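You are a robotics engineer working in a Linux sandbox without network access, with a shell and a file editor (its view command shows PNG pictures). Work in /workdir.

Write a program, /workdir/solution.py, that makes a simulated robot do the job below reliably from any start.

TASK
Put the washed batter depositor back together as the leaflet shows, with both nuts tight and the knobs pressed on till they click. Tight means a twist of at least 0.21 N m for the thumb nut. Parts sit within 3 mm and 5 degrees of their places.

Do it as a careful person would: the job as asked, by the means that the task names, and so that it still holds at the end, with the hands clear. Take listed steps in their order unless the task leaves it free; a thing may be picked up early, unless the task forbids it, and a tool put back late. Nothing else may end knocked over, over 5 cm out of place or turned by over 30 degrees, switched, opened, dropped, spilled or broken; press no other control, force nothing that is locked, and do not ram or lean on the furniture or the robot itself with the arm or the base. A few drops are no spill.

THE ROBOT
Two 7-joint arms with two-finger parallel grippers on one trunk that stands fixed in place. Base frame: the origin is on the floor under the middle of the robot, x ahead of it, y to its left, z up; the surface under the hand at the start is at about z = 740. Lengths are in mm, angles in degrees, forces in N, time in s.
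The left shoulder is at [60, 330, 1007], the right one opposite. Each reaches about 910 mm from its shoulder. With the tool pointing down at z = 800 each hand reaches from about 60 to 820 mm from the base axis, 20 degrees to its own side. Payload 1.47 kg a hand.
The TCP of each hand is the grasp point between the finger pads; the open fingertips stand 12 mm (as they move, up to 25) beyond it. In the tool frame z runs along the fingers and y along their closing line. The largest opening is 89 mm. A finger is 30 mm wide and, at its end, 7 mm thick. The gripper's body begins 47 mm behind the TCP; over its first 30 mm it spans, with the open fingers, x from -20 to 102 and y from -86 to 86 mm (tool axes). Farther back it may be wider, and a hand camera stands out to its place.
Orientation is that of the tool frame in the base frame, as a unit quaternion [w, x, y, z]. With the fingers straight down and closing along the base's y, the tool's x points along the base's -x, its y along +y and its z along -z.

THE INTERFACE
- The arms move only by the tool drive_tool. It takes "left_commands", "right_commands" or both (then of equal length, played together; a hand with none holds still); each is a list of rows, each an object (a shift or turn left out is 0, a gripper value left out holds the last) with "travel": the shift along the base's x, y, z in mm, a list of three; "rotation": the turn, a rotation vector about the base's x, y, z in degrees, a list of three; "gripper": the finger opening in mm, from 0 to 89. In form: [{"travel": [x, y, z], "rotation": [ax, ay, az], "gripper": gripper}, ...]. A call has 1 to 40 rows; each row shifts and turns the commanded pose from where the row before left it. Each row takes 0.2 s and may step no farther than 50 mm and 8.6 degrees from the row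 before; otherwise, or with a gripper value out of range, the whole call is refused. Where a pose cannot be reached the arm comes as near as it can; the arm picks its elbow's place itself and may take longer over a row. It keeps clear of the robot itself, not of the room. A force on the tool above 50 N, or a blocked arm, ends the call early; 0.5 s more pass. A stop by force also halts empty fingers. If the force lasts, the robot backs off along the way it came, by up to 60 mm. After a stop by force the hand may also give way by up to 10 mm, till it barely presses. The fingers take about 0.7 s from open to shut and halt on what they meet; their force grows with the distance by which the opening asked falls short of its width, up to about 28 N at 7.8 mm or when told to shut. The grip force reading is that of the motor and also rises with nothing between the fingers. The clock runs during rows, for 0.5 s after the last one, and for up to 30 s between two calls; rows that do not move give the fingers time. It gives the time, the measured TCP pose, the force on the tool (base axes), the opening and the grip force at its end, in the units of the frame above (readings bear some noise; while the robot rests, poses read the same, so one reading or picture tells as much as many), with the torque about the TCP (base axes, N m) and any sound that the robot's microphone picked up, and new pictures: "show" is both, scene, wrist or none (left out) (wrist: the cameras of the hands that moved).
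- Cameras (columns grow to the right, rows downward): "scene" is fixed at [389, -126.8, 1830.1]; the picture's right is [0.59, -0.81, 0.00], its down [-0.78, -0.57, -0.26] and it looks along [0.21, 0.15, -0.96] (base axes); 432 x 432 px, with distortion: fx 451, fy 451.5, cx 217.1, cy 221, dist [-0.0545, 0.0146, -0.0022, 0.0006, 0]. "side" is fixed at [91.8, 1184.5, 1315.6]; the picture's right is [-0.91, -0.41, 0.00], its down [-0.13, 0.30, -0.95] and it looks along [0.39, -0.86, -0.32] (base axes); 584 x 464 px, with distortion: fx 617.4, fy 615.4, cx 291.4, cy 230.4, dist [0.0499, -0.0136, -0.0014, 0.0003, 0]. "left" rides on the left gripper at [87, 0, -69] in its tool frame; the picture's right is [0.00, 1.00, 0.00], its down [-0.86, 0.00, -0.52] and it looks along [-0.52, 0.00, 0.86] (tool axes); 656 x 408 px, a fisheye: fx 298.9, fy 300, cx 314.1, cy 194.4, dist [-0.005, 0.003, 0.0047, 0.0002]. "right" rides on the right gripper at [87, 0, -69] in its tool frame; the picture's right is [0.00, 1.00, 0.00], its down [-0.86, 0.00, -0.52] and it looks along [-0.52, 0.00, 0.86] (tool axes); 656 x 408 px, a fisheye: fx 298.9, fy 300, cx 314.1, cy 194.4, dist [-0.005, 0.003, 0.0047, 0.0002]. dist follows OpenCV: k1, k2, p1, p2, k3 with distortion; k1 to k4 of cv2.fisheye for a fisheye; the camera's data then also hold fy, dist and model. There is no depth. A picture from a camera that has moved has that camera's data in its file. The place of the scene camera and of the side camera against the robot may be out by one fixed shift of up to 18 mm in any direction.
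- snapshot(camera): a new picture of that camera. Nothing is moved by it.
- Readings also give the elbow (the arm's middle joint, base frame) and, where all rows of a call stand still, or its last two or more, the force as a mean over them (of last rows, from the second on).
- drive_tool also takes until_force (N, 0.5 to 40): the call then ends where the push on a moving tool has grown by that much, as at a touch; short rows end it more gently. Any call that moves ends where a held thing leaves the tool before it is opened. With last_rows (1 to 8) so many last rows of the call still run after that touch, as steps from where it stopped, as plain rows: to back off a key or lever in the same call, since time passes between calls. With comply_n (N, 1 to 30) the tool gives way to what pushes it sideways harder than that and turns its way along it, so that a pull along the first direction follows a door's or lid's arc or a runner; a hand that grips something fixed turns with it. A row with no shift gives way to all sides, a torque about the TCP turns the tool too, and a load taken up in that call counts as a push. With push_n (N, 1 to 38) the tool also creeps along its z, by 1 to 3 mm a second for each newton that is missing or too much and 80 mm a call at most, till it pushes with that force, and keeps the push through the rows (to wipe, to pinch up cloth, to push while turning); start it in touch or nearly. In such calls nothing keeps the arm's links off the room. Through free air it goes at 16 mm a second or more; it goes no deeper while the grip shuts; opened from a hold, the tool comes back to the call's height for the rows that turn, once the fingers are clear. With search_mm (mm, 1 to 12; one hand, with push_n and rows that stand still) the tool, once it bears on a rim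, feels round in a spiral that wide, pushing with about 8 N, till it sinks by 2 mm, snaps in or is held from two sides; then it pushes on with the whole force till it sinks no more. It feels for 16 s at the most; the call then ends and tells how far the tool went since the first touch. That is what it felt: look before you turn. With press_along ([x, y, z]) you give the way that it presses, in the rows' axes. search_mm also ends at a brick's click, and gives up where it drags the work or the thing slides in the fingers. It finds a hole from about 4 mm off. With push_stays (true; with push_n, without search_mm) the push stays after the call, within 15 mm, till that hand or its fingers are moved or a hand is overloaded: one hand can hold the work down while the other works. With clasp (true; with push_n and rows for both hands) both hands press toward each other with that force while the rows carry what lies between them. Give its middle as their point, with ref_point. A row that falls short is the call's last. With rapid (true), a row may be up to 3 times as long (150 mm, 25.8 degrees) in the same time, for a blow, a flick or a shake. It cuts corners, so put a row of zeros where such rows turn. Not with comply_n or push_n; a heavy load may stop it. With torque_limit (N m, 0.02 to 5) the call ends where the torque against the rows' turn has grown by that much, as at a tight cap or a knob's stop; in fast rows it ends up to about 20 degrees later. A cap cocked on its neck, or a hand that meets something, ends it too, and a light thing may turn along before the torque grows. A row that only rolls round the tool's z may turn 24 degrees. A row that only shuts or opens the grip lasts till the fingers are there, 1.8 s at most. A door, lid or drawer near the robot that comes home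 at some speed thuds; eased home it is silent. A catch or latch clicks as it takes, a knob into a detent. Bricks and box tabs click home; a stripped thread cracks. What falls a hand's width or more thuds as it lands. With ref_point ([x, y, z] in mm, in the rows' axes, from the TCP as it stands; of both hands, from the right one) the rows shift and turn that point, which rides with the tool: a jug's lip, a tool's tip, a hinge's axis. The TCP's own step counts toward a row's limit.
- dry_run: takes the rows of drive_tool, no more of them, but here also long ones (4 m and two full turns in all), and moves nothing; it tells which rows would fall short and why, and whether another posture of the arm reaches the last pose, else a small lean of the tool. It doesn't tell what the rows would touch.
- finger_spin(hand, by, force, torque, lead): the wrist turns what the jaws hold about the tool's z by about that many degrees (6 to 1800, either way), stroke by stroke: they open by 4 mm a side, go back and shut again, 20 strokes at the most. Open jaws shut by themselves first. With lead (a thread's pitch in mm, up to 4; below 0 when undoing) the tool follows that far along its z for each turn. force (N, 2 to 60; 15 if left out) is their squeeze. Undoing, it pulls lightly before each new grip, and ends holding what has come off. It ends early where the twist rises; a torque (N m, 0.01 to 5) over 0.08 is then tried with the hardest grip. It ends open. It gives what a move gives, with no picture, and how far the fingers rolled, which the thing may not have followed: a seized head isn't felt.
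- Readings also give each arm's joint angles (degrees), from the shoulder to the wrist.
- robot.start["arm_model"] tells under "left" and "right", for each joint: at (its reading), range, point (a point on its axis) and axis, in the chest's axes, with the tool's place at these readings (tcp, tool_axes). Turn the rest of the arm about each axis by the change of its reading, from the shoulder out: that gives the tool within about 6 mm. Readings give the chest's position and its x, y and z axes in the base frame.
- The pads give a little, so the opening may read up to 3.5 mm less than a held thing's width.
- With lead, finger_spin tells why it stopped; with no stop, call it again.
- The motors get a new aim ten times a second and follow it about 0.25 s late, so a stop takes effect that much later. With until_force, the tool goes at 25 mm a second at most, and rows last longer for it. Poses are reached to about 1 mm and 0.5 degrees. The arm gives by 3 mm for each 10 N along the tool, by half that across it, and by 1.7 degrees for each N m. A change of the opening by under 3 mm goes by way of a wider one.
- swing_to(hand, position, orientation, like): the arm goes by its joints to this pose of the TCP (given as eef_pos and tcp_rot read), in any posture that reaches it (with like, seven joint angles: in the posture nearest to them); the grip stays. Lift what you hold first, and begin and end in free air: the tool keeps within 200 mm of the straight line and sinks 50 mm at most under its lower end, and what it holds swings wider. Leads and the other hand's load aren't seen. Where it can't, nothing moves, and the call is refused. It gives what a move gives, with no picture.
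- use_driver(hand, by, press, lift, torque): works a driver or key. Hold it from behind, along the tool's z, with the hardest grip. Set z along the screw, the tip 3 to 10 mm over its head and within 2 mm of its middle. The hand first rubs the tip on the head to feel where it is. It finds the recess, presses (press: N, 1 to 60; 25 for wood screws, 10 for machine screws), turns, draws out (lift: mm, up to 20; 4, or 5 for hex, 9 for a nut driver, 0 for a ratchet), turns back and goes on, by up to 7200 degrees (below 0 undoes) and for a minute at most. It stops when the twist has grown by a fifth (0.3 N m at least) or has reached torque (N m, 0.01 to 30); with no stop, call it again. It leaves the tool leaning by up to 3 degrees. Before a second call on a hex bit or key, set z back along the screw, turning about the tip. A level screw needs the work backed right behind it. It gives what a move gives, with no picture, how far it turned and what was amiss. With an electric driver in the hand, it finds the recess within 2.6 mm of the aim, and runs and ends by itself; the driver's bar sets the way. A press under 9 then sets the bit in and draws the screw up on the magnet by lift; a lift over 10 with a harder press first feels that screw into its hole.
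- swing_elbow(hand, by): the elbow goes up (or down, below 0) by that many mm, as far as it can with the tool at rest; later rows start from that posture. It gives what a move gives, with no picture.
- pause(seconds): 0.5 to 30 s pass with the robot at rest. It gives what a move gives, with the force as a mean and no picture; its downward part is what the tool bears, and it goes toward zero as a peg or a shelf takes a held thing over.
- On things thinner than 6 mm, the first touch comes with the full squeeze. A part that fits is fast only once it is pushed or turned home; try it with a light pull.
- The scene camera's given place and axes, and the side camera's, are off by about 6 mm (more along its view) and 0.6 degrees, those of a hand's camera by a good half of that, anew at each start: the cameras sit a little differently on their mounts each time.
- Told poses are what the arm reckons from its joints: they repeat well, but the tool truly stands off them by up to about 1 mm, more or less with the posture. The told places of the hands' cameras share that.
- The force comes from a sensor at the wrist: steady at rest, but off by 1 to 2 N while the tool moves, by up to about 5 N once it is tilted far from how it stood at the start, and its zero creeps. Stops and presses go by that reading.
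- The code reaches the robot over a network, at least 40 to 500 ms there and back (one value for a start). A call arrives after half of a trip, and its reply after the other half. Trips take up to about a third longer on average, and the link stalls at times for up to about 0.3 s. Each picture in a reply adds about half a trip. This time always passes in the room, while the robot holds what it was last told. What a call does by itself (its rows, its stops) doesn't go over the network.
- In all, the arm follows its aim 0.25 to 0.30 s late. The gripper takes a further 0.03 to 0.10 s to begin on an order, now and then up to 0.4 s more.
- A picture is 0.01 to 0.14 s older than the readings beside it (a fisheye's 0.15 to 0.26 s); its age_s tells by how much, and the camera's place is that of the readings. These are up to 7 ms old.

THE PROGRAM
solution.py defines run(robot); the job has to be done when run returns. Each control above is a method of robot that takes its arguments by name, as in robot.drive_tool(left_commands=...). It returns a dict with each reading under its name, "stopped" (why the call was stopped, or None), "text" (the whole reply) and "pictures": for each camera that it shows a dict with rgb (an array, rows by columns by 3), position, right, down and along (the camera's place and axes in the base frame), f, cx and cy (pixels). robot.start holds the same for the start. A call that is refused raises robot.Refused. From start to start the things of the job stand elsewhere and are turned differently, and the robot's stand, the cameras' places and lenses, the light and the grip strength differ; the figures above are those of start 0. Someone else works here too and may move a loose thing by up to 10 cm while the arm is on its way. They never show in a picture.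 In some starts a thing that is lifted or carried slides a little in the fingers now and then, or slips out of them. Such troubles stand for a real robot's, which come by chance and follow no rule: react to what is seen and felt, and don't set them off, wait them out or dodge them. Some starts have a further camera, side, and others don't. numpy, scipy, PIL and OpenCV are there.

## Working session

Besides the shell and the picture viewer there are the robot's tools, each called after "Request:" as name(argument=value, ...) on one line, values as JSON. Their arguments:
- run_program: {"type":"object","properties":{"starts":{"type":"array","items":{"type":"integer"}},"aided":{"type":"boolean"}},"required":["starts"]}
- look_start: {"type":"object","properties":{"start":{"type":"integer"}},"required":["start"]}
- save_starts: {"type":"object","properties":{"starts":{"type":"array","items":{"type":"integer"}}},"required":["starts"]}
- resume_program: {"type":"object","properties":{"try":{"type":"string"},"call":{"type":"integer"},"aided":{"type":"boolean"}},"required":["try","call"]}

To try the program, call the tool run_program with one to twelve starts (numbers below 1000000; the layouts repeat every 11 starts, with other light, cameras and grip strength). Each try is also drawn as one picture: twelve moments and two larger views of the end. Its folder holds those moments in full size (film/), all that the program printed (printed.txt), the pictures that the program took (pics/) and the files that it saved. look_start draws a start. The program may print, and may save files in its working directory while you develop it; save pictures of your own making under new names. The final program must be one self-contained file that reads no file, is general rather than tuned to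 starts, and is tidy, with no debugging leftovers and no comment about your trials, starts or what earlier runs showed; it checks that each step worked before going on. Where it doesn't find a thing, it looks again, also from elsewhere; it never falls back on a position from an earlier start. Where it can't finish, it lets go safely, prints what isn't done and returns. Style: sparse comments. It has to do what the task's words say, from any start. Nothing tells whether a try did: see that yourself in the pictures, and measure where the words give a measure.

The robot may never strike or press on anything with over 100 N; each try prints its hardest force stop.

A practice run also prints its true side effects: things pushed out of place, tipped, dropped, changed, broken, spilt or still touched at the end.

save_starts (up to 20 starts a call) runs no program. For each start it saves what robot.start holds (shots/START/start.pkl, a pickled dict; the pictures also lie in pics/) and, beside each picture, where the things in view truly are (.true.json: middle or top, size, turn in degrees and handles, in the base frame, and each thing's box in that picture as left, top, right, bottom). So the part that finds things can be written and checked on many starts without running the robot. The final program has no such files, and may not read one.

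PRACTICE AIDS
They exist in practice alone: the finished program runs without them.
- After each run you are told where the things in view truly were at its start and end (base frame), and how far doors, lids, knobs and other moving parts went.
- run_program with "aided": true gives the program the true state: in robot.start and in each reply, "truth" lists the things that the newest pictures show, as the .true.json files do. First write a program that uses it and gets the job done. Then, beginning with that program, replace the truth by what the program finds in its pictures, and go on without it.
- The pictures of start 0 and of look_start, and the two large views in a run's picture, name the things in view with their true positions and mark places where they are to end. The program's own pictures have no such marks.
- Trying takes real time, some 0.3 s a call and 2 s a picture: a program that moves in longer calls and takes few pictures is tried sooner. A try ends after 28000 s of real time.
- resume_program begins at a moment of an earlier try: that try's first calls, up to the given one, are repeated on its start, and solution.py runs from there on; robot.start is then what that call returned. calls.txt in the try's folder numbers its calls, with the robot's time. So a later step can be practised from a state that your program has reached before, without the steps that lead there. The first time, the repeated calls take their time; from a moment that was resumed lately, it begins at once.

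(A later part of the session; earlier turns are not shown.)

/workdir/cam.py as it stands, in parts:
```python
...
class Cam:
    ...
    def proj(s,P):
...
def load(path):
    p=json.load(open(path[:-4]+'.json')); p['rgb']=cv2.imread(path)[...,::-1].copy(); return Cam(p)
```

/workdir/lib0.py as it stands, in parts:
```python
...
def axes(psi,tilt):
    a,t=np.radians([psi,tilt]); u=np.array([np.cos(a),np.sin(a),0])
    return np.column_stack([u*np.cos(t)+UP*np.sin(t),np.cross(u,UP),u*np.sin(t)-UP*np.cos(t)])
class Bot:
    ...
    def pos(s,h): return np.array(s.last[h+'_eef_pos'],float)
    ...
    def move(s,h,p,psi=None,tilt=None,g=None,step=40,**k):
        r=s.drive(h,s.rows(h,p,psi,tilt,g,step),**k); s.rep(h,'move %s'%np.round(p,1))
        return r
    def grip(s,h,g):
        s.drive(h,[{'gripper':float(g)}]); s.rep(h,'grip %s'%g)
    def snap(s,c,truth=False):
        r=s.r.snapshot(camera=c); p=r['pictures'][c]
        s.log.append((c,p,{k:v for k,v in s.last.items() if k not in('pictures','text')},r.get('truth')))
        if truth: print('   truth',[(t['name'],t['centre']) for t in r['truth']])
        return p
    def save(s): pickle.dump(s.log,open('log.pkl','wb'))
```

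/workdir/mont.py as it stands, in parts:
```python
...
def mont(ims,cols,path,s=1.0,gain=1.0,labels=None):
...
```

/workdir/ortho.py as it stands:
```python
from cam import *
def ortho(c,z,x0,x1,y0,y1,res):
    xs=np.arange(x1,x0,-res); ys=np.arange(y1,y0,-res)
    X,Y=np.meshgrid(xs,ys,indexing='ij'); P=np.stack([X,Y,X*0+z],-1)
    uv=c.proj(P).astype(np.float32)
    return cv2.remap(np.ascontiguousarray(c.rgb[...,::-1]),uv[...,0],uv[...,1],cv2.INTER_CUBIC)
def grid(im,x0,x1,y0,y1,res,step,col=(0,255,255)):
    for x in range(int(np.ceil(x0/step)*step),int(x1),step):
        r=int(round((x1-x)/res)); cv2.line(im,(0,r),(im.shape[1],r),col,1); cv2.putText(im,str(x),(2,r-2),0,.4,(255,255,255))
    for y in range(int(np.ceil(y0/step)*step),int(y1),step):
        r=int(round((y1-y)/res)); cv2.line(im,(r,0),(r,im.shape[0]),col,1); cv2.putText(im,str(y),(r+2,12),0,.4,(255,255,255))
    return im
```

View /workdir/v/a.png

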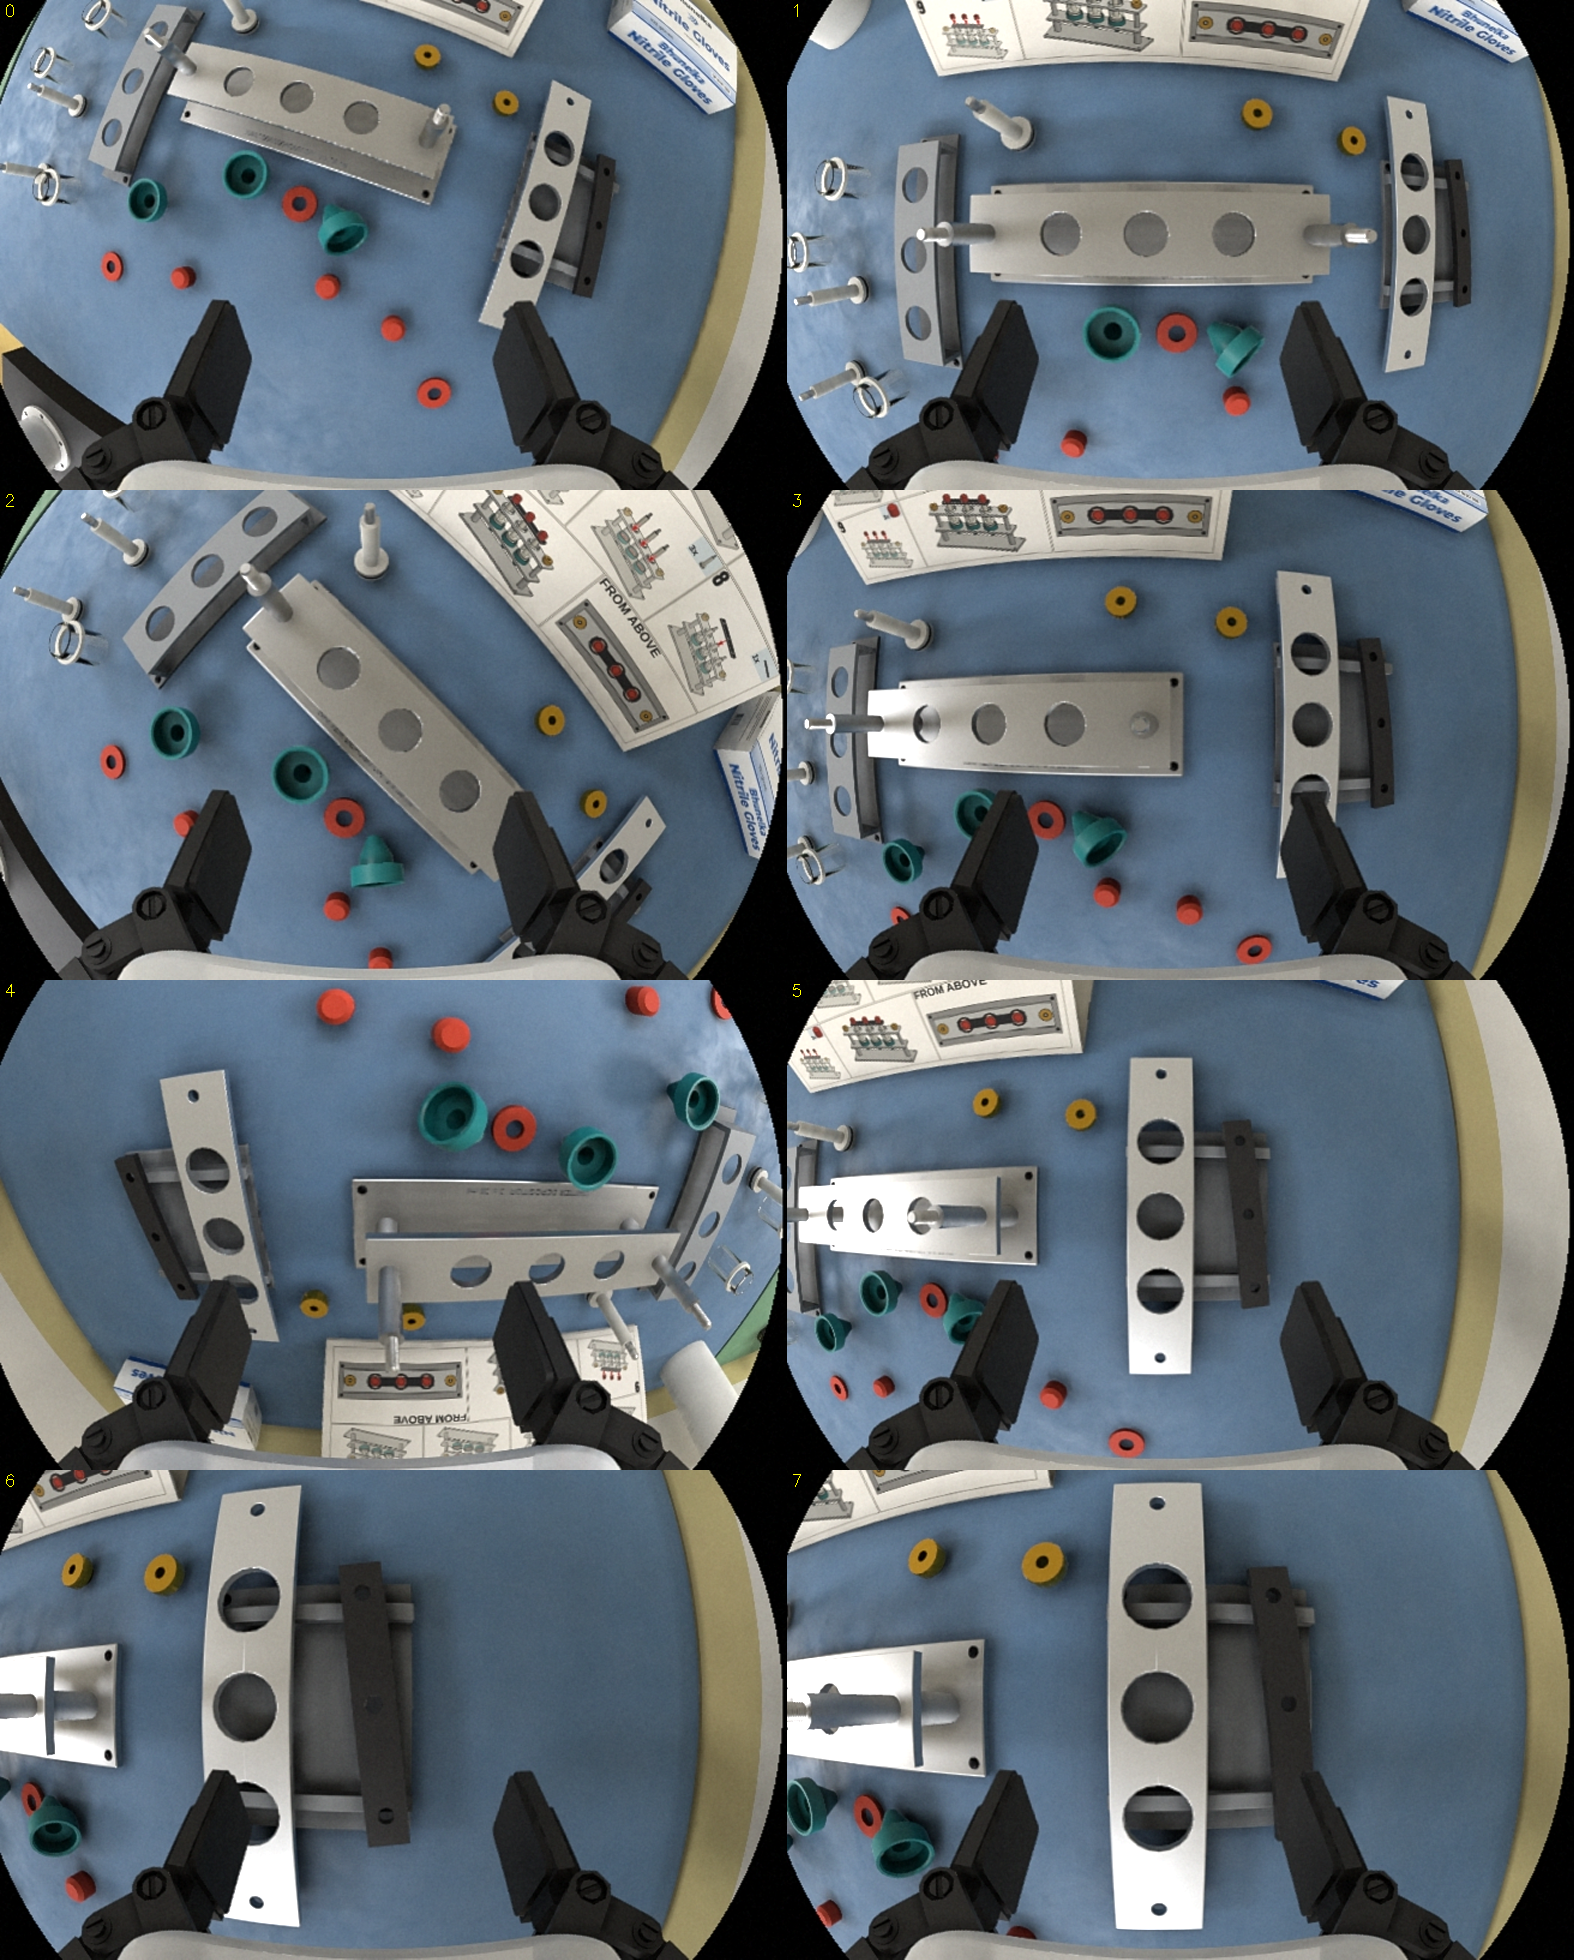

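View /workdir/v/b.png

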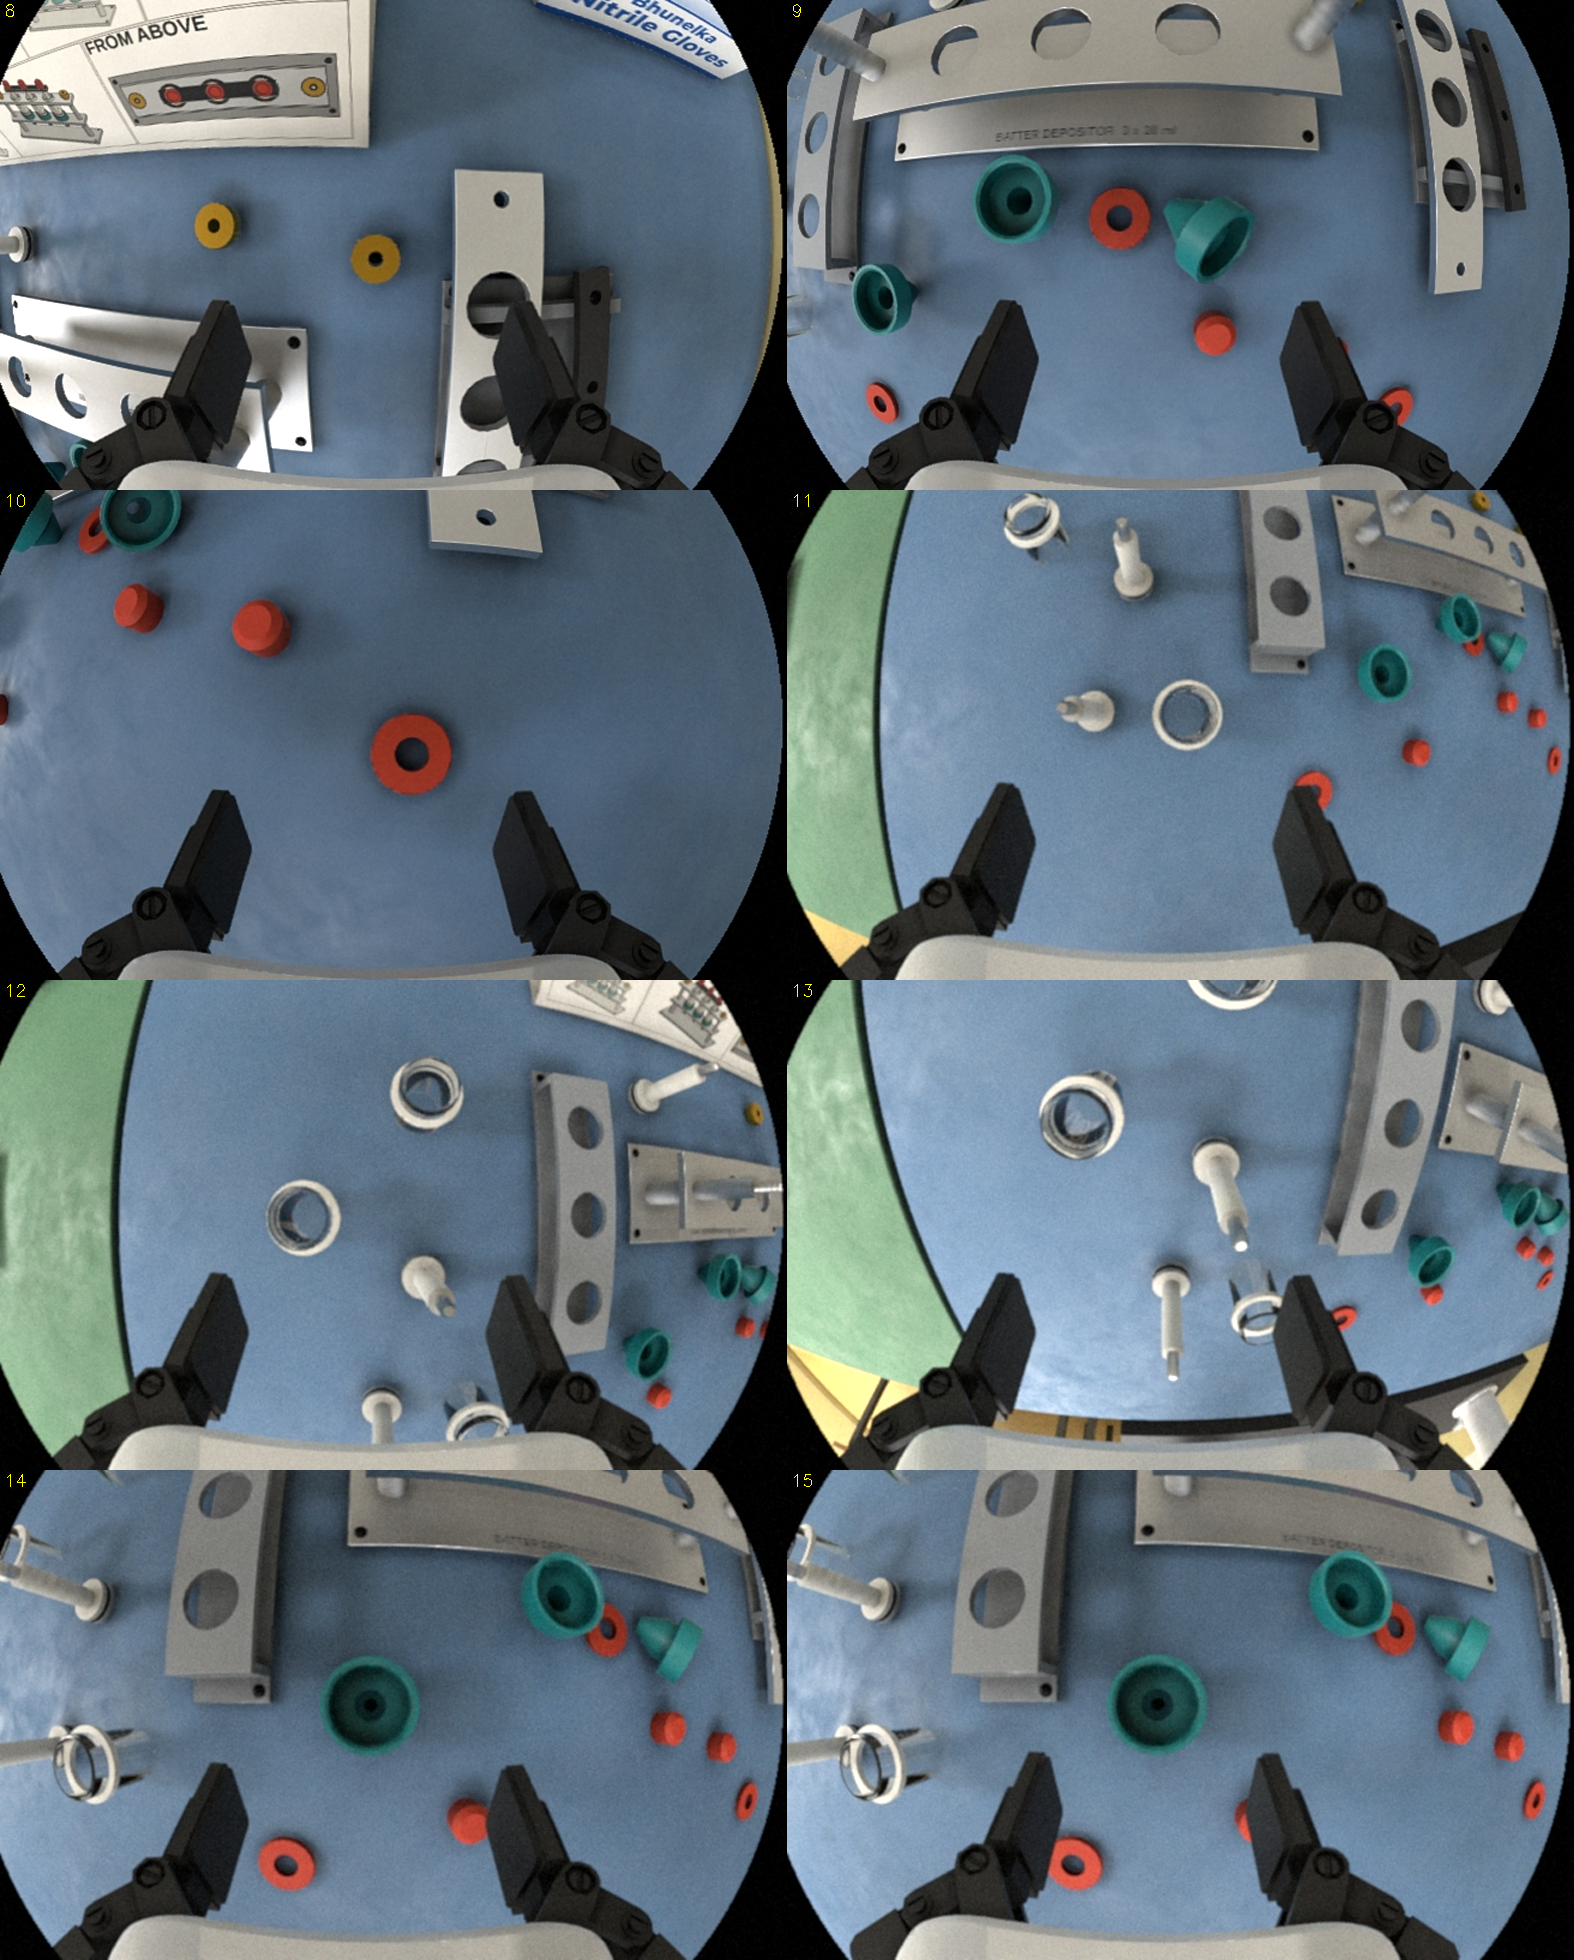

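```bash
cd /workdir; cat > vert.py <<'E'
from ortho import *
def side(c,p,z0,z1,half=40,res=.2):
    """resample on the vertical plane through p that faces the camera"""
    d=np.array([p[0]-c.pos[0],p[1]-c.pos[1],0]); d/=np.linalg.norm(d); u=np.array([d[1],-d[0],0])
    S,Z=np.meshgrid(np.arange(-half,half,res),np.arange(z1,z0,-res))
    P=np.array([p[0],p[1],0])+S[...,None]*u+Z[...,None]*[0,0,1.]
    uv=c.proj(P).astype(np.float32)
    im=cv2.convertScaleAbs(cv2.remap(np.ascontiguousarray(c.rgb[...,::-1]),uv[...,0],uv[...,1],cv2.INTER_CUBIC),alpha=1.5)
    for z in range(int(np.ceil(z0/10)*10),int(z1),10):
        r=int(round((z1-z)/res)); cv2.line(im,(0,r),(25,r),(0,255,255),1); cv2.line(im,(im.shape[1]-25,r),(im.shape[1],r),(0,255,255),1); cv2.putText(im,str(z),(26,r+4),0,.4,(0,255,255))
    for s in range(-int(half//10)*10,int(half),10):
        r=int(round((s+half)/res)); cv2.line(im,(r,0),(r,20),(0,255,255),1); cv2.line(im,(r,im.shape[0]-20),(r,im.shape[0]),(0,255,255),1)
    return im
E
cat > e1.py <<'E'
def look(b,h,target,dist,psi,tilt):
    M=axes(psi,tilt); along=M@np.array([-.5176,0,.8556]); cam=np.array(target)-along*dist
    return cam-M@np.array([87,0,-69.])
def run(robot):
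    b=Bot(robot)
    h='left'
    b.move(h,[420,200,1000],-180,0)
    for tg,d,psi,t in (([502,320,790],190,-180,-20),([505,390,800],200,-150,-22),([436,208,743],150,-180,-10)):
        p=look(b,h,tg,d,psi,t)
        b.move(h,[p[0],p[1],1000],psi,t); b.move(h,p,psi,t); b.snap(h); b.move(h,[p[0],p[1],1000],psi,t)
    b.move(h,[420,420,1100],-30,0)
    h='right'
    b.move(h,[480,-100,1000],170,0)
    for p,psi,t in (([560,-112,850],180,-25),([540,8,880],180,-25),([520,60,815],180,-25),([450,-138,775],180,-15),([720,-175,800],180,-22)):
        b.move(h,[p[0],p[1],1000],psi,t); b.move(h,p,psi,t); b.snap(h); b.move(h,[p[0],p[1],1000],psi,t)
    b.move(h,[600,-50,980],90,15); b.snap(h)
    b.move(h,[620,-50,980],-30,15); b.snap(h)
    b.move(h,[620,-50,980],-70,0); b.snap(h)
    b.save()
E
cat lib0.py e1.py > solution.py; python3 - <<'E'
from ortho import *; from mont import *
L=pickle.load(open('runs/003_start0/log.pkl','rb'))
C=[Cam(p) for c,p,r,t in L]
a=(620,740,-160,180,.25)
im=cv2.convertScaleAbs(ortho(C[1],806,*a),alpha=1.4); 
im2=cv2.convertScaleAbs(ortho(C[2],806,*a),alpha=1.4)
im3=cv2.convertScaleAbs(ortho(C[3],806,*a),alpha=1.4)
cv2.imwrite('v/a.png',np.vstack([grid(i,*a,20,(0,120,0)) for i in (im,im2,im3)]))
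E
```

```text
(no output)
```

View /workdir/v/a.png

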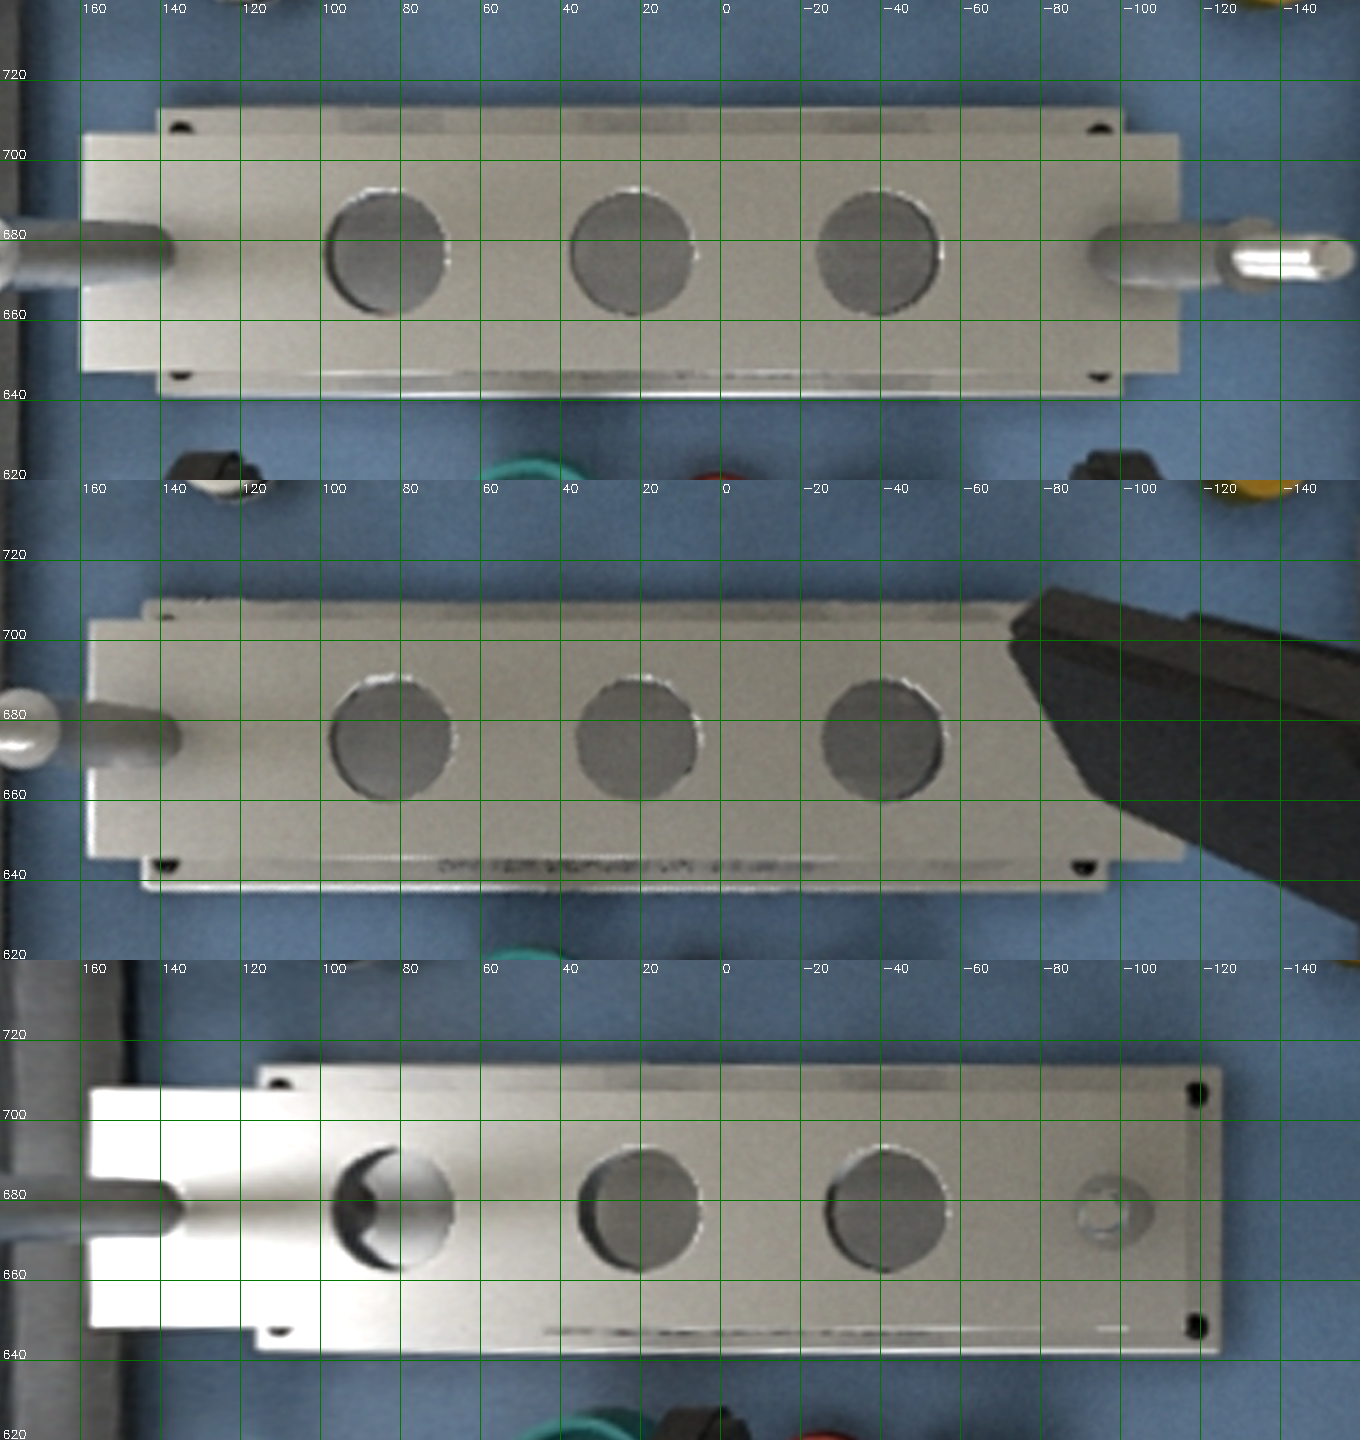

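Request:
run_program(starts=[0])

```text
start 0: the program ran to its end; ended at 57 s after 41 calls; force stops 0; side effects: none; picture: runs/004_start0/film.png
truly, at the start (base frame, mm): nozzle middle [584.0, -50.0, 757.0], turned 10.0 degrees; seal ring middle [436.0, 208.0, 743.0], turned -164.0 degrees; barrel middle [502.0, 320.0, 772.0], turned 96.0 degrees; piston middle [505.0, 390.0, 792.0], turned -132.0 degrees; nozzle middle [537.0, 155.0, 762.0], turned 76.0 degrees; seal ring middle [446.0, -207.0, 743.0], turned 72.0 degrees; barrel middle [655.0, 441.0, 772.0], turned 47.0 degrees; piston middle [612.0, 361.0, 792.0], turned 122.0 degrees; nozzle middle [598.0, 49.0, 762.0], turned 139.0 degrees; seal ring middle [589.0, -5.0, 743.0], turned 10.0 degrees; barrel middle [736.0, 363.0, 772.0], turned -138.0 degrees; piston middle [770.0, 143.0, 792.0], turned 53.0 degrees; clamp plate middle [678.0, -242.0, 760.0], turned 0.0 degrees; push bar middle [680.0, -315.0, 760.0], turned 6.0 degrees; knob middle [504.0, -138.0, 750.0], turned 168.0 degrees; knob middle [469.0, 96.0, 750.0], turned -28.0 degrees
truly, at the end (base frame, mm): nozzle middle [584.0, -50.0, 757.0], turned 10.0 degrees; seal ring middle [436.0, 208.0, 743.0], turned -164.0 degrees; barrel middle [502.0, 320.0, 772.0], turned 96.0 degrees; piston middle [505.0, 390.0, 792.0], turned -132.0 degrees; nozzle middle [537.0, 155.0, 762.0], turned 76.0 degrees; seal ring middle [446.0, -207.0, 743.0], turned 72.0 degrees; barrel middle [655.0, 441.0, 772.0], turned 47.0 degrees; piston middle [612.0, 361.0, 792.0], turned 122.0 degrees; nozzle middle [598.0, 49.0, 762.0], turned 139.0 degrees; seal ring middle [589.0, -5.0, 743.0], turned 10.0 degrees; barrel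 middle [736.0, 363.0, 772.0], turned -138.0 degrees; piston middle [770.0, 143.0, 792.0], turned 53.0 degrees; clamp plate middle [678.0, -242.0, 760.0], turned 0.0 degrees; push bar middle [680.0, -315.0, 760.0], turned 6.0 degrees; knob middle [504.0, -138.0, 750.0], turned 168.0 degrees; knob middle [469.0, 96.0, 750.0], turned -28.0 degrees
 [560.1, -112.7, 1000.5] [179.9 -25.3] None J [62, -1, -35, 121, -19, 38, -140] F [-0.4, -0.4, -0.3] w 88.8 0.1 []
move [ 560 -112  850] right 24.2 [560.8, -110.9, 850.3] [180. -25.] None J [59, 16, -34, 130, -9, 13, -143] F [0.0, -0.1, 0.2] w 88.8 0.0 []
move [ 560 -112 1000] right 25.8 [559.1, -112.4, 999.8] [180. -25.] None J [62, -1, -35, 121, -19, 39, -140] F [0.2, -0.4, -0.2] w 88.8 0.0 []
move [ 540    8 1000] right 27.4 [540.2, 9.0, 999.9] [180. -25.] None J [66, 9, -28, 108, -16, 44, -131] F [0.0, -0.1, 0.0] w 88.8 0.0 []
move [540   8 880] right 28.6 [540.0, 6.9, 880.8] [180. -25.] None J [66, 19, -29, 117, -14, 26, -128] F [0.0, -0.1, 0.0] w 88.8 0.0 []
move [ 540    8 1000] right 30.0 [540.0, 8.6, 999.9] [180. -25.] None J [66, 9, -28, 109, -16, 44, -131] F [0.0, -0.5, 0.1] w 88.8 0.1 []
move [ 520   60 1000] right 31.1 [520.1, 59.7, 999.6] [179.9 -25. ] None J [73, 13, -30, 103, -14, 47, -127] F [0.2, 0.0, 0.0] w 88.8 0.0 []
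move [520  60 815] right 32.8 [520.2, 60.7, 815.2] [179.9 -25. ] None J [70, 30, -28, 113, -11, 21, -122] F [-0.1, 0.0, 0.2] w 88.8 0.0 []
move [ 520   60 1000] right 34.6 [519.5, 60.3, 999.5] [180.2 -25.2] None J [70, 13, -27, 104, -15, 46, -126] F [-0.1, 0.1, -0.6] w 88.8 0.0 []
move [ 450 -138 1000] right 36.6 [449.7, -138.3, 1000.1] [180.1 -15.1] None J [67, -21, -34, 132, -24, 54, -134] F [-0.2, 0.0, 0.1] w 88.8 0.0 []
move [ 450 -138  775] right 38.5 [450.9, -138.4, 775.9] [180.2 -15.1] None J [64, 12, -35, 147, -3, 9, -146] F [-0.4, 0.1, 0.3] w 88.8 0.1 []
move [ 450 -138 1000] right 40.5 [449.8, -137.1, 1000.3] [179.7 -15.1] None J [70, -22, -36, 132, -25, 55, -132] F [0.0, 0.2, 0.1] w 88.8 0.1 []
move [ 720 -175 1000] right 43.4 [720.5, -175.3, 1002.0] [180.  -21.8] None J [43, 29, -37, 85, 16, 49, -175] F [0.0, 0.1, 0.0] w 88.8 0.1 []
move [ 720 -175  800] right 45.2 [720.3, -172.6, 799.6] [180.1 -21.9] None J [28, 41, -16, 96, 10, 22, -170] F [-0.1, 0.1, 0.0] w 88.8 0.1 []
move [ 720 -175 1000] right 48.0 [719.9, -176.6, 998.0] [180.  -22.3] None J [23, 24, -11, 87, 0, 47, -165] F [-0.2, -0.2, -0.1] w 88.8 0.0 []
move [600 -50 980] right 51.2 [599.6, -51.1, 980.3] [90.  15.1] None J [36, 22, -17, 88, 22, 66, -77] F [0.2, -0.2, 0.3] w 88.8 0.0 []
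move [620 -50 980] right 55.0 [621.7, -49.9, 980.7] [-30.   14.9] None J [63, 31, -43, 84, 9, 63, 52] F [0.3, -0.1, 0.3] w 88.8 0.0 []
move [620 -50 980] right 57.0 [620.0, -48.7, 980.2] [-70.    0.1] None J [55, 39, -45, 70, 26, 81, 82] F [0.4, -0.2, 0.3] w 88.8 0.1 []
```

```bash
cd /workdir; python3 - <<'E'
from vert import *; from mont import *
L=pickle.load(open('runs/004_start0/log.pkl','rb'))
C=[Cam(p) for c,p,r,t in L]
ims=[side(C[0],[502,320],725,865),side(C[1],[505,390],725,865),side(C[5],[598,49],725,865),side(C[6],[504,-138],725,865),side(C[7],[771,-175],725,865),side(C[3],[677,-100],770,910),side(C[4],[677,-100],770,910),side(C[5],[677,144],770,910)]
mont(ims,4,'v/a.png')
mont([c.rgb[::-1,::-1,::-1] for c in C[3:8]]+[C[9].rgb[...,::-1]],2,'v/b.png',1.2,1.4)
E
```

```text
(no output)
```

View /workdir/v/a.png

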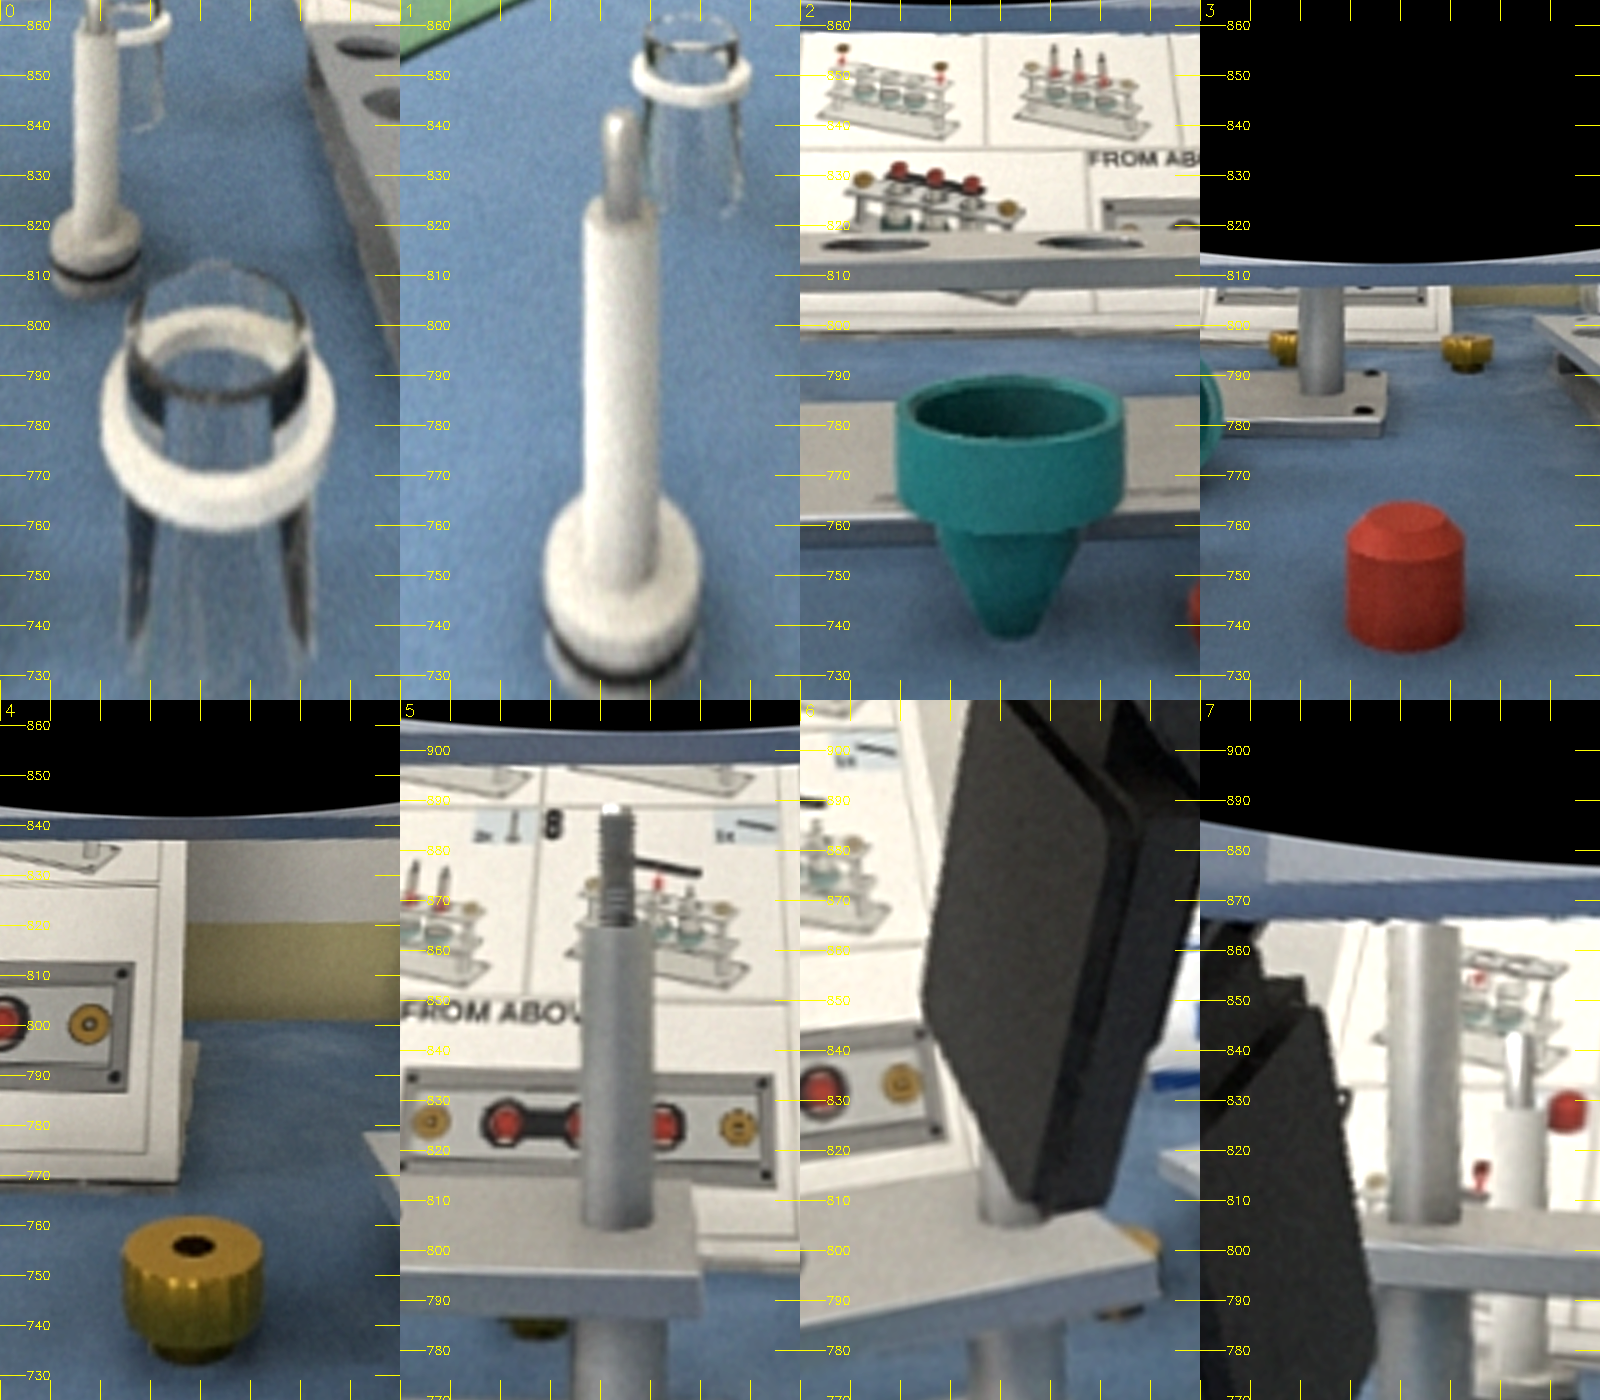

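View /workdir/v/b.png

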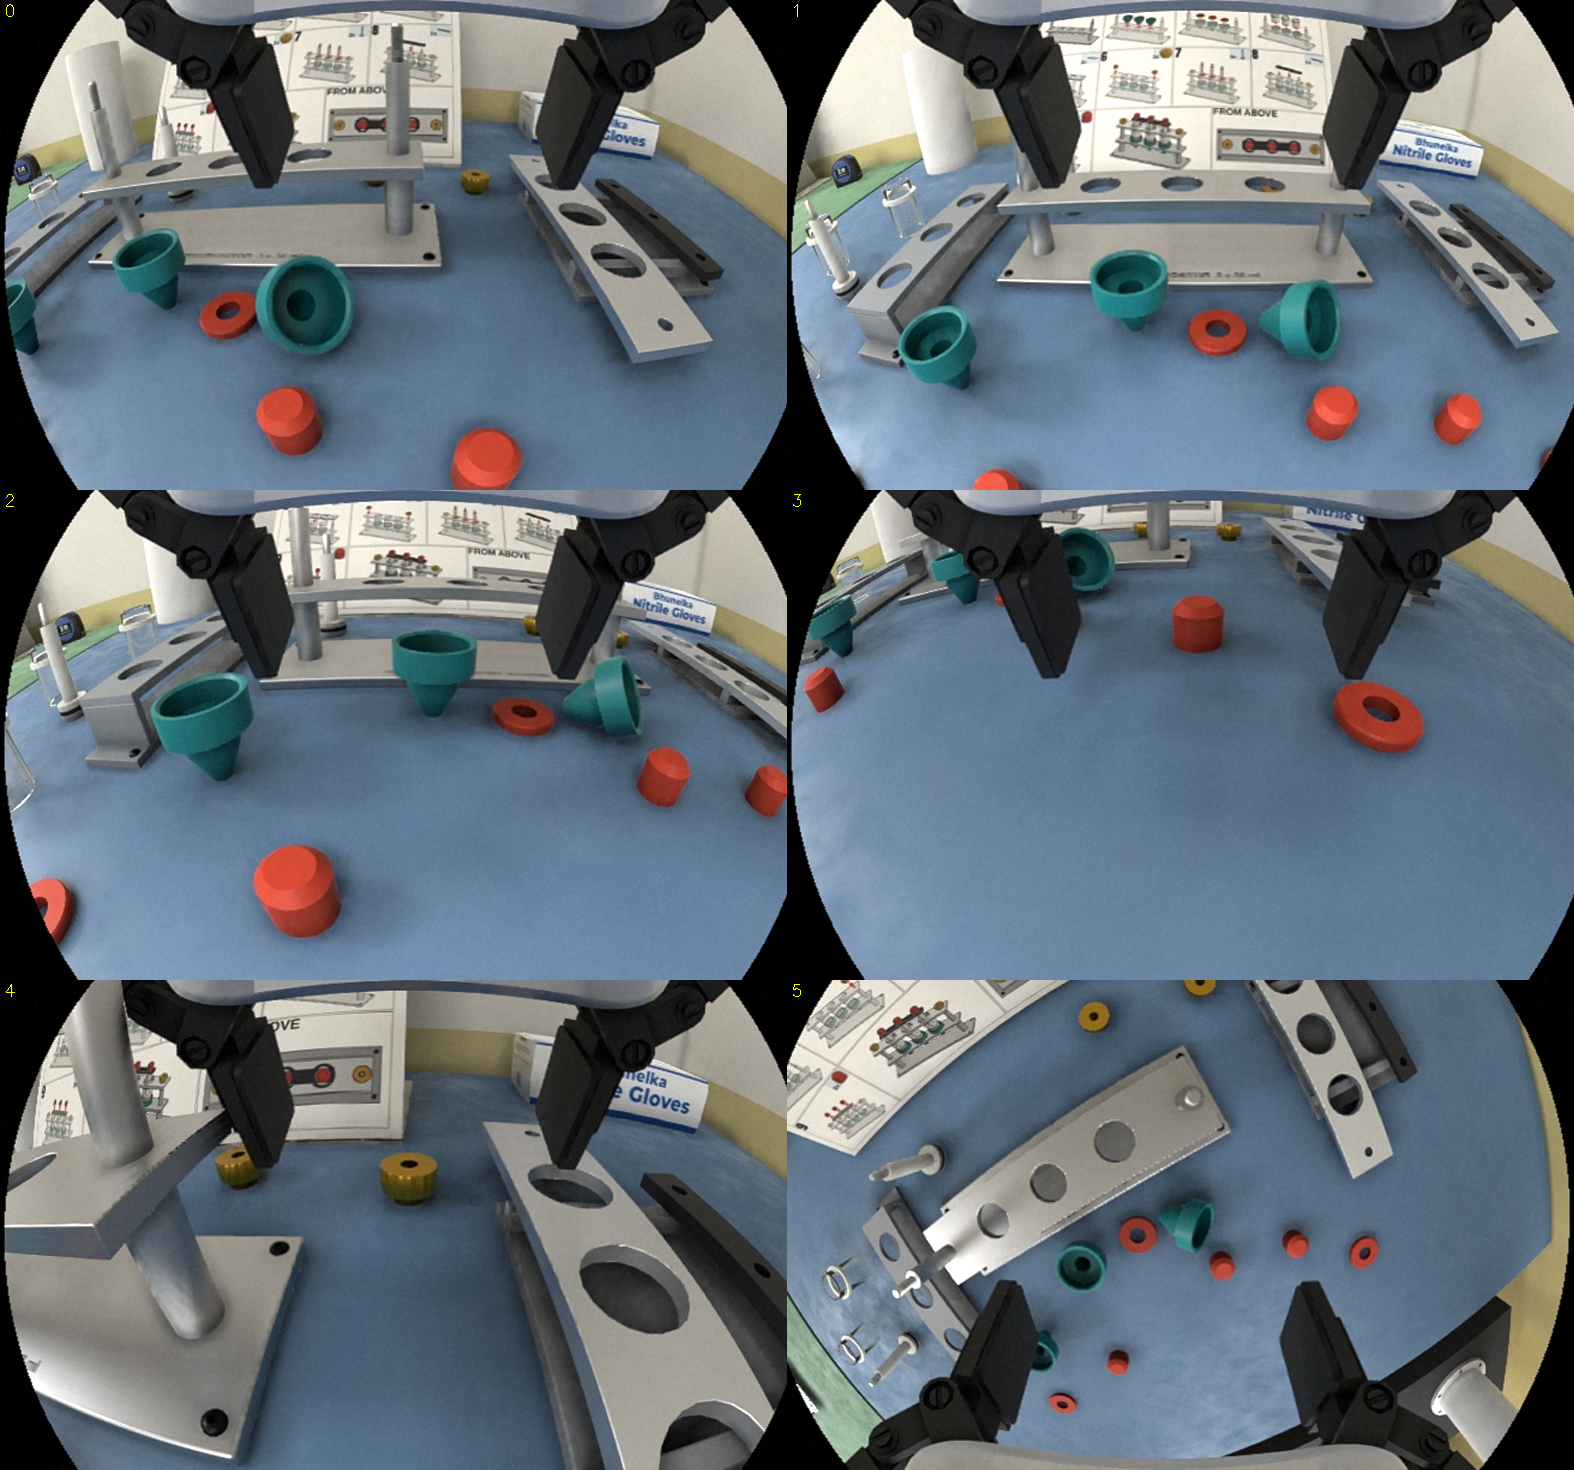

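```bash
cd /workdir; cat > e1.py <<'E'
def run(robot):
    b=Bot(robot)
    b.move('left',[420,400,1050],-90,0)
    b.move('right',[480,-60,980],180,0)
    b.move('left',[420,400,1000],-90,0)
    # left camera looks along -y at the right hand
    b.move('left',[470,330,930],-180,0)
    b.move('left',[480,200,960],-235,-45)
    b.snap('left')
    b.move('right',[520,0,930],90,0)
    for g in (89,60,46,24,0):
        b.grip('right',g); b.snap('left'); b.snap('right')
    b.move('right',[520,0,930],-20,0,g=46); b.snap('left')
    b.save()
E
cat lib0.py e1.py > solution.py; python3 - <<'E'
from ortho import *; from mont import *
import glob
ims=[]
for i in range(11):
    d=pickle.load(open(f'shots/{i}/start.pkl','rb'))
    py=[t for c in ('scene',) for t in json.load(open(f'shots/{i}/pics/000_{c}.true.json'))['things'] if t['name']=='clamp plate'][0]['centre'][1]
    if i==8: py=-192
    c=Cam(d['pictures']['scene'])
    a=(350,1100,py-380,py+950,2.6)
    ims.append(ortho(c,740,*a))
mont(ims,3,'v/a.png',1,1.2)
E
```

```text
(no output)
```

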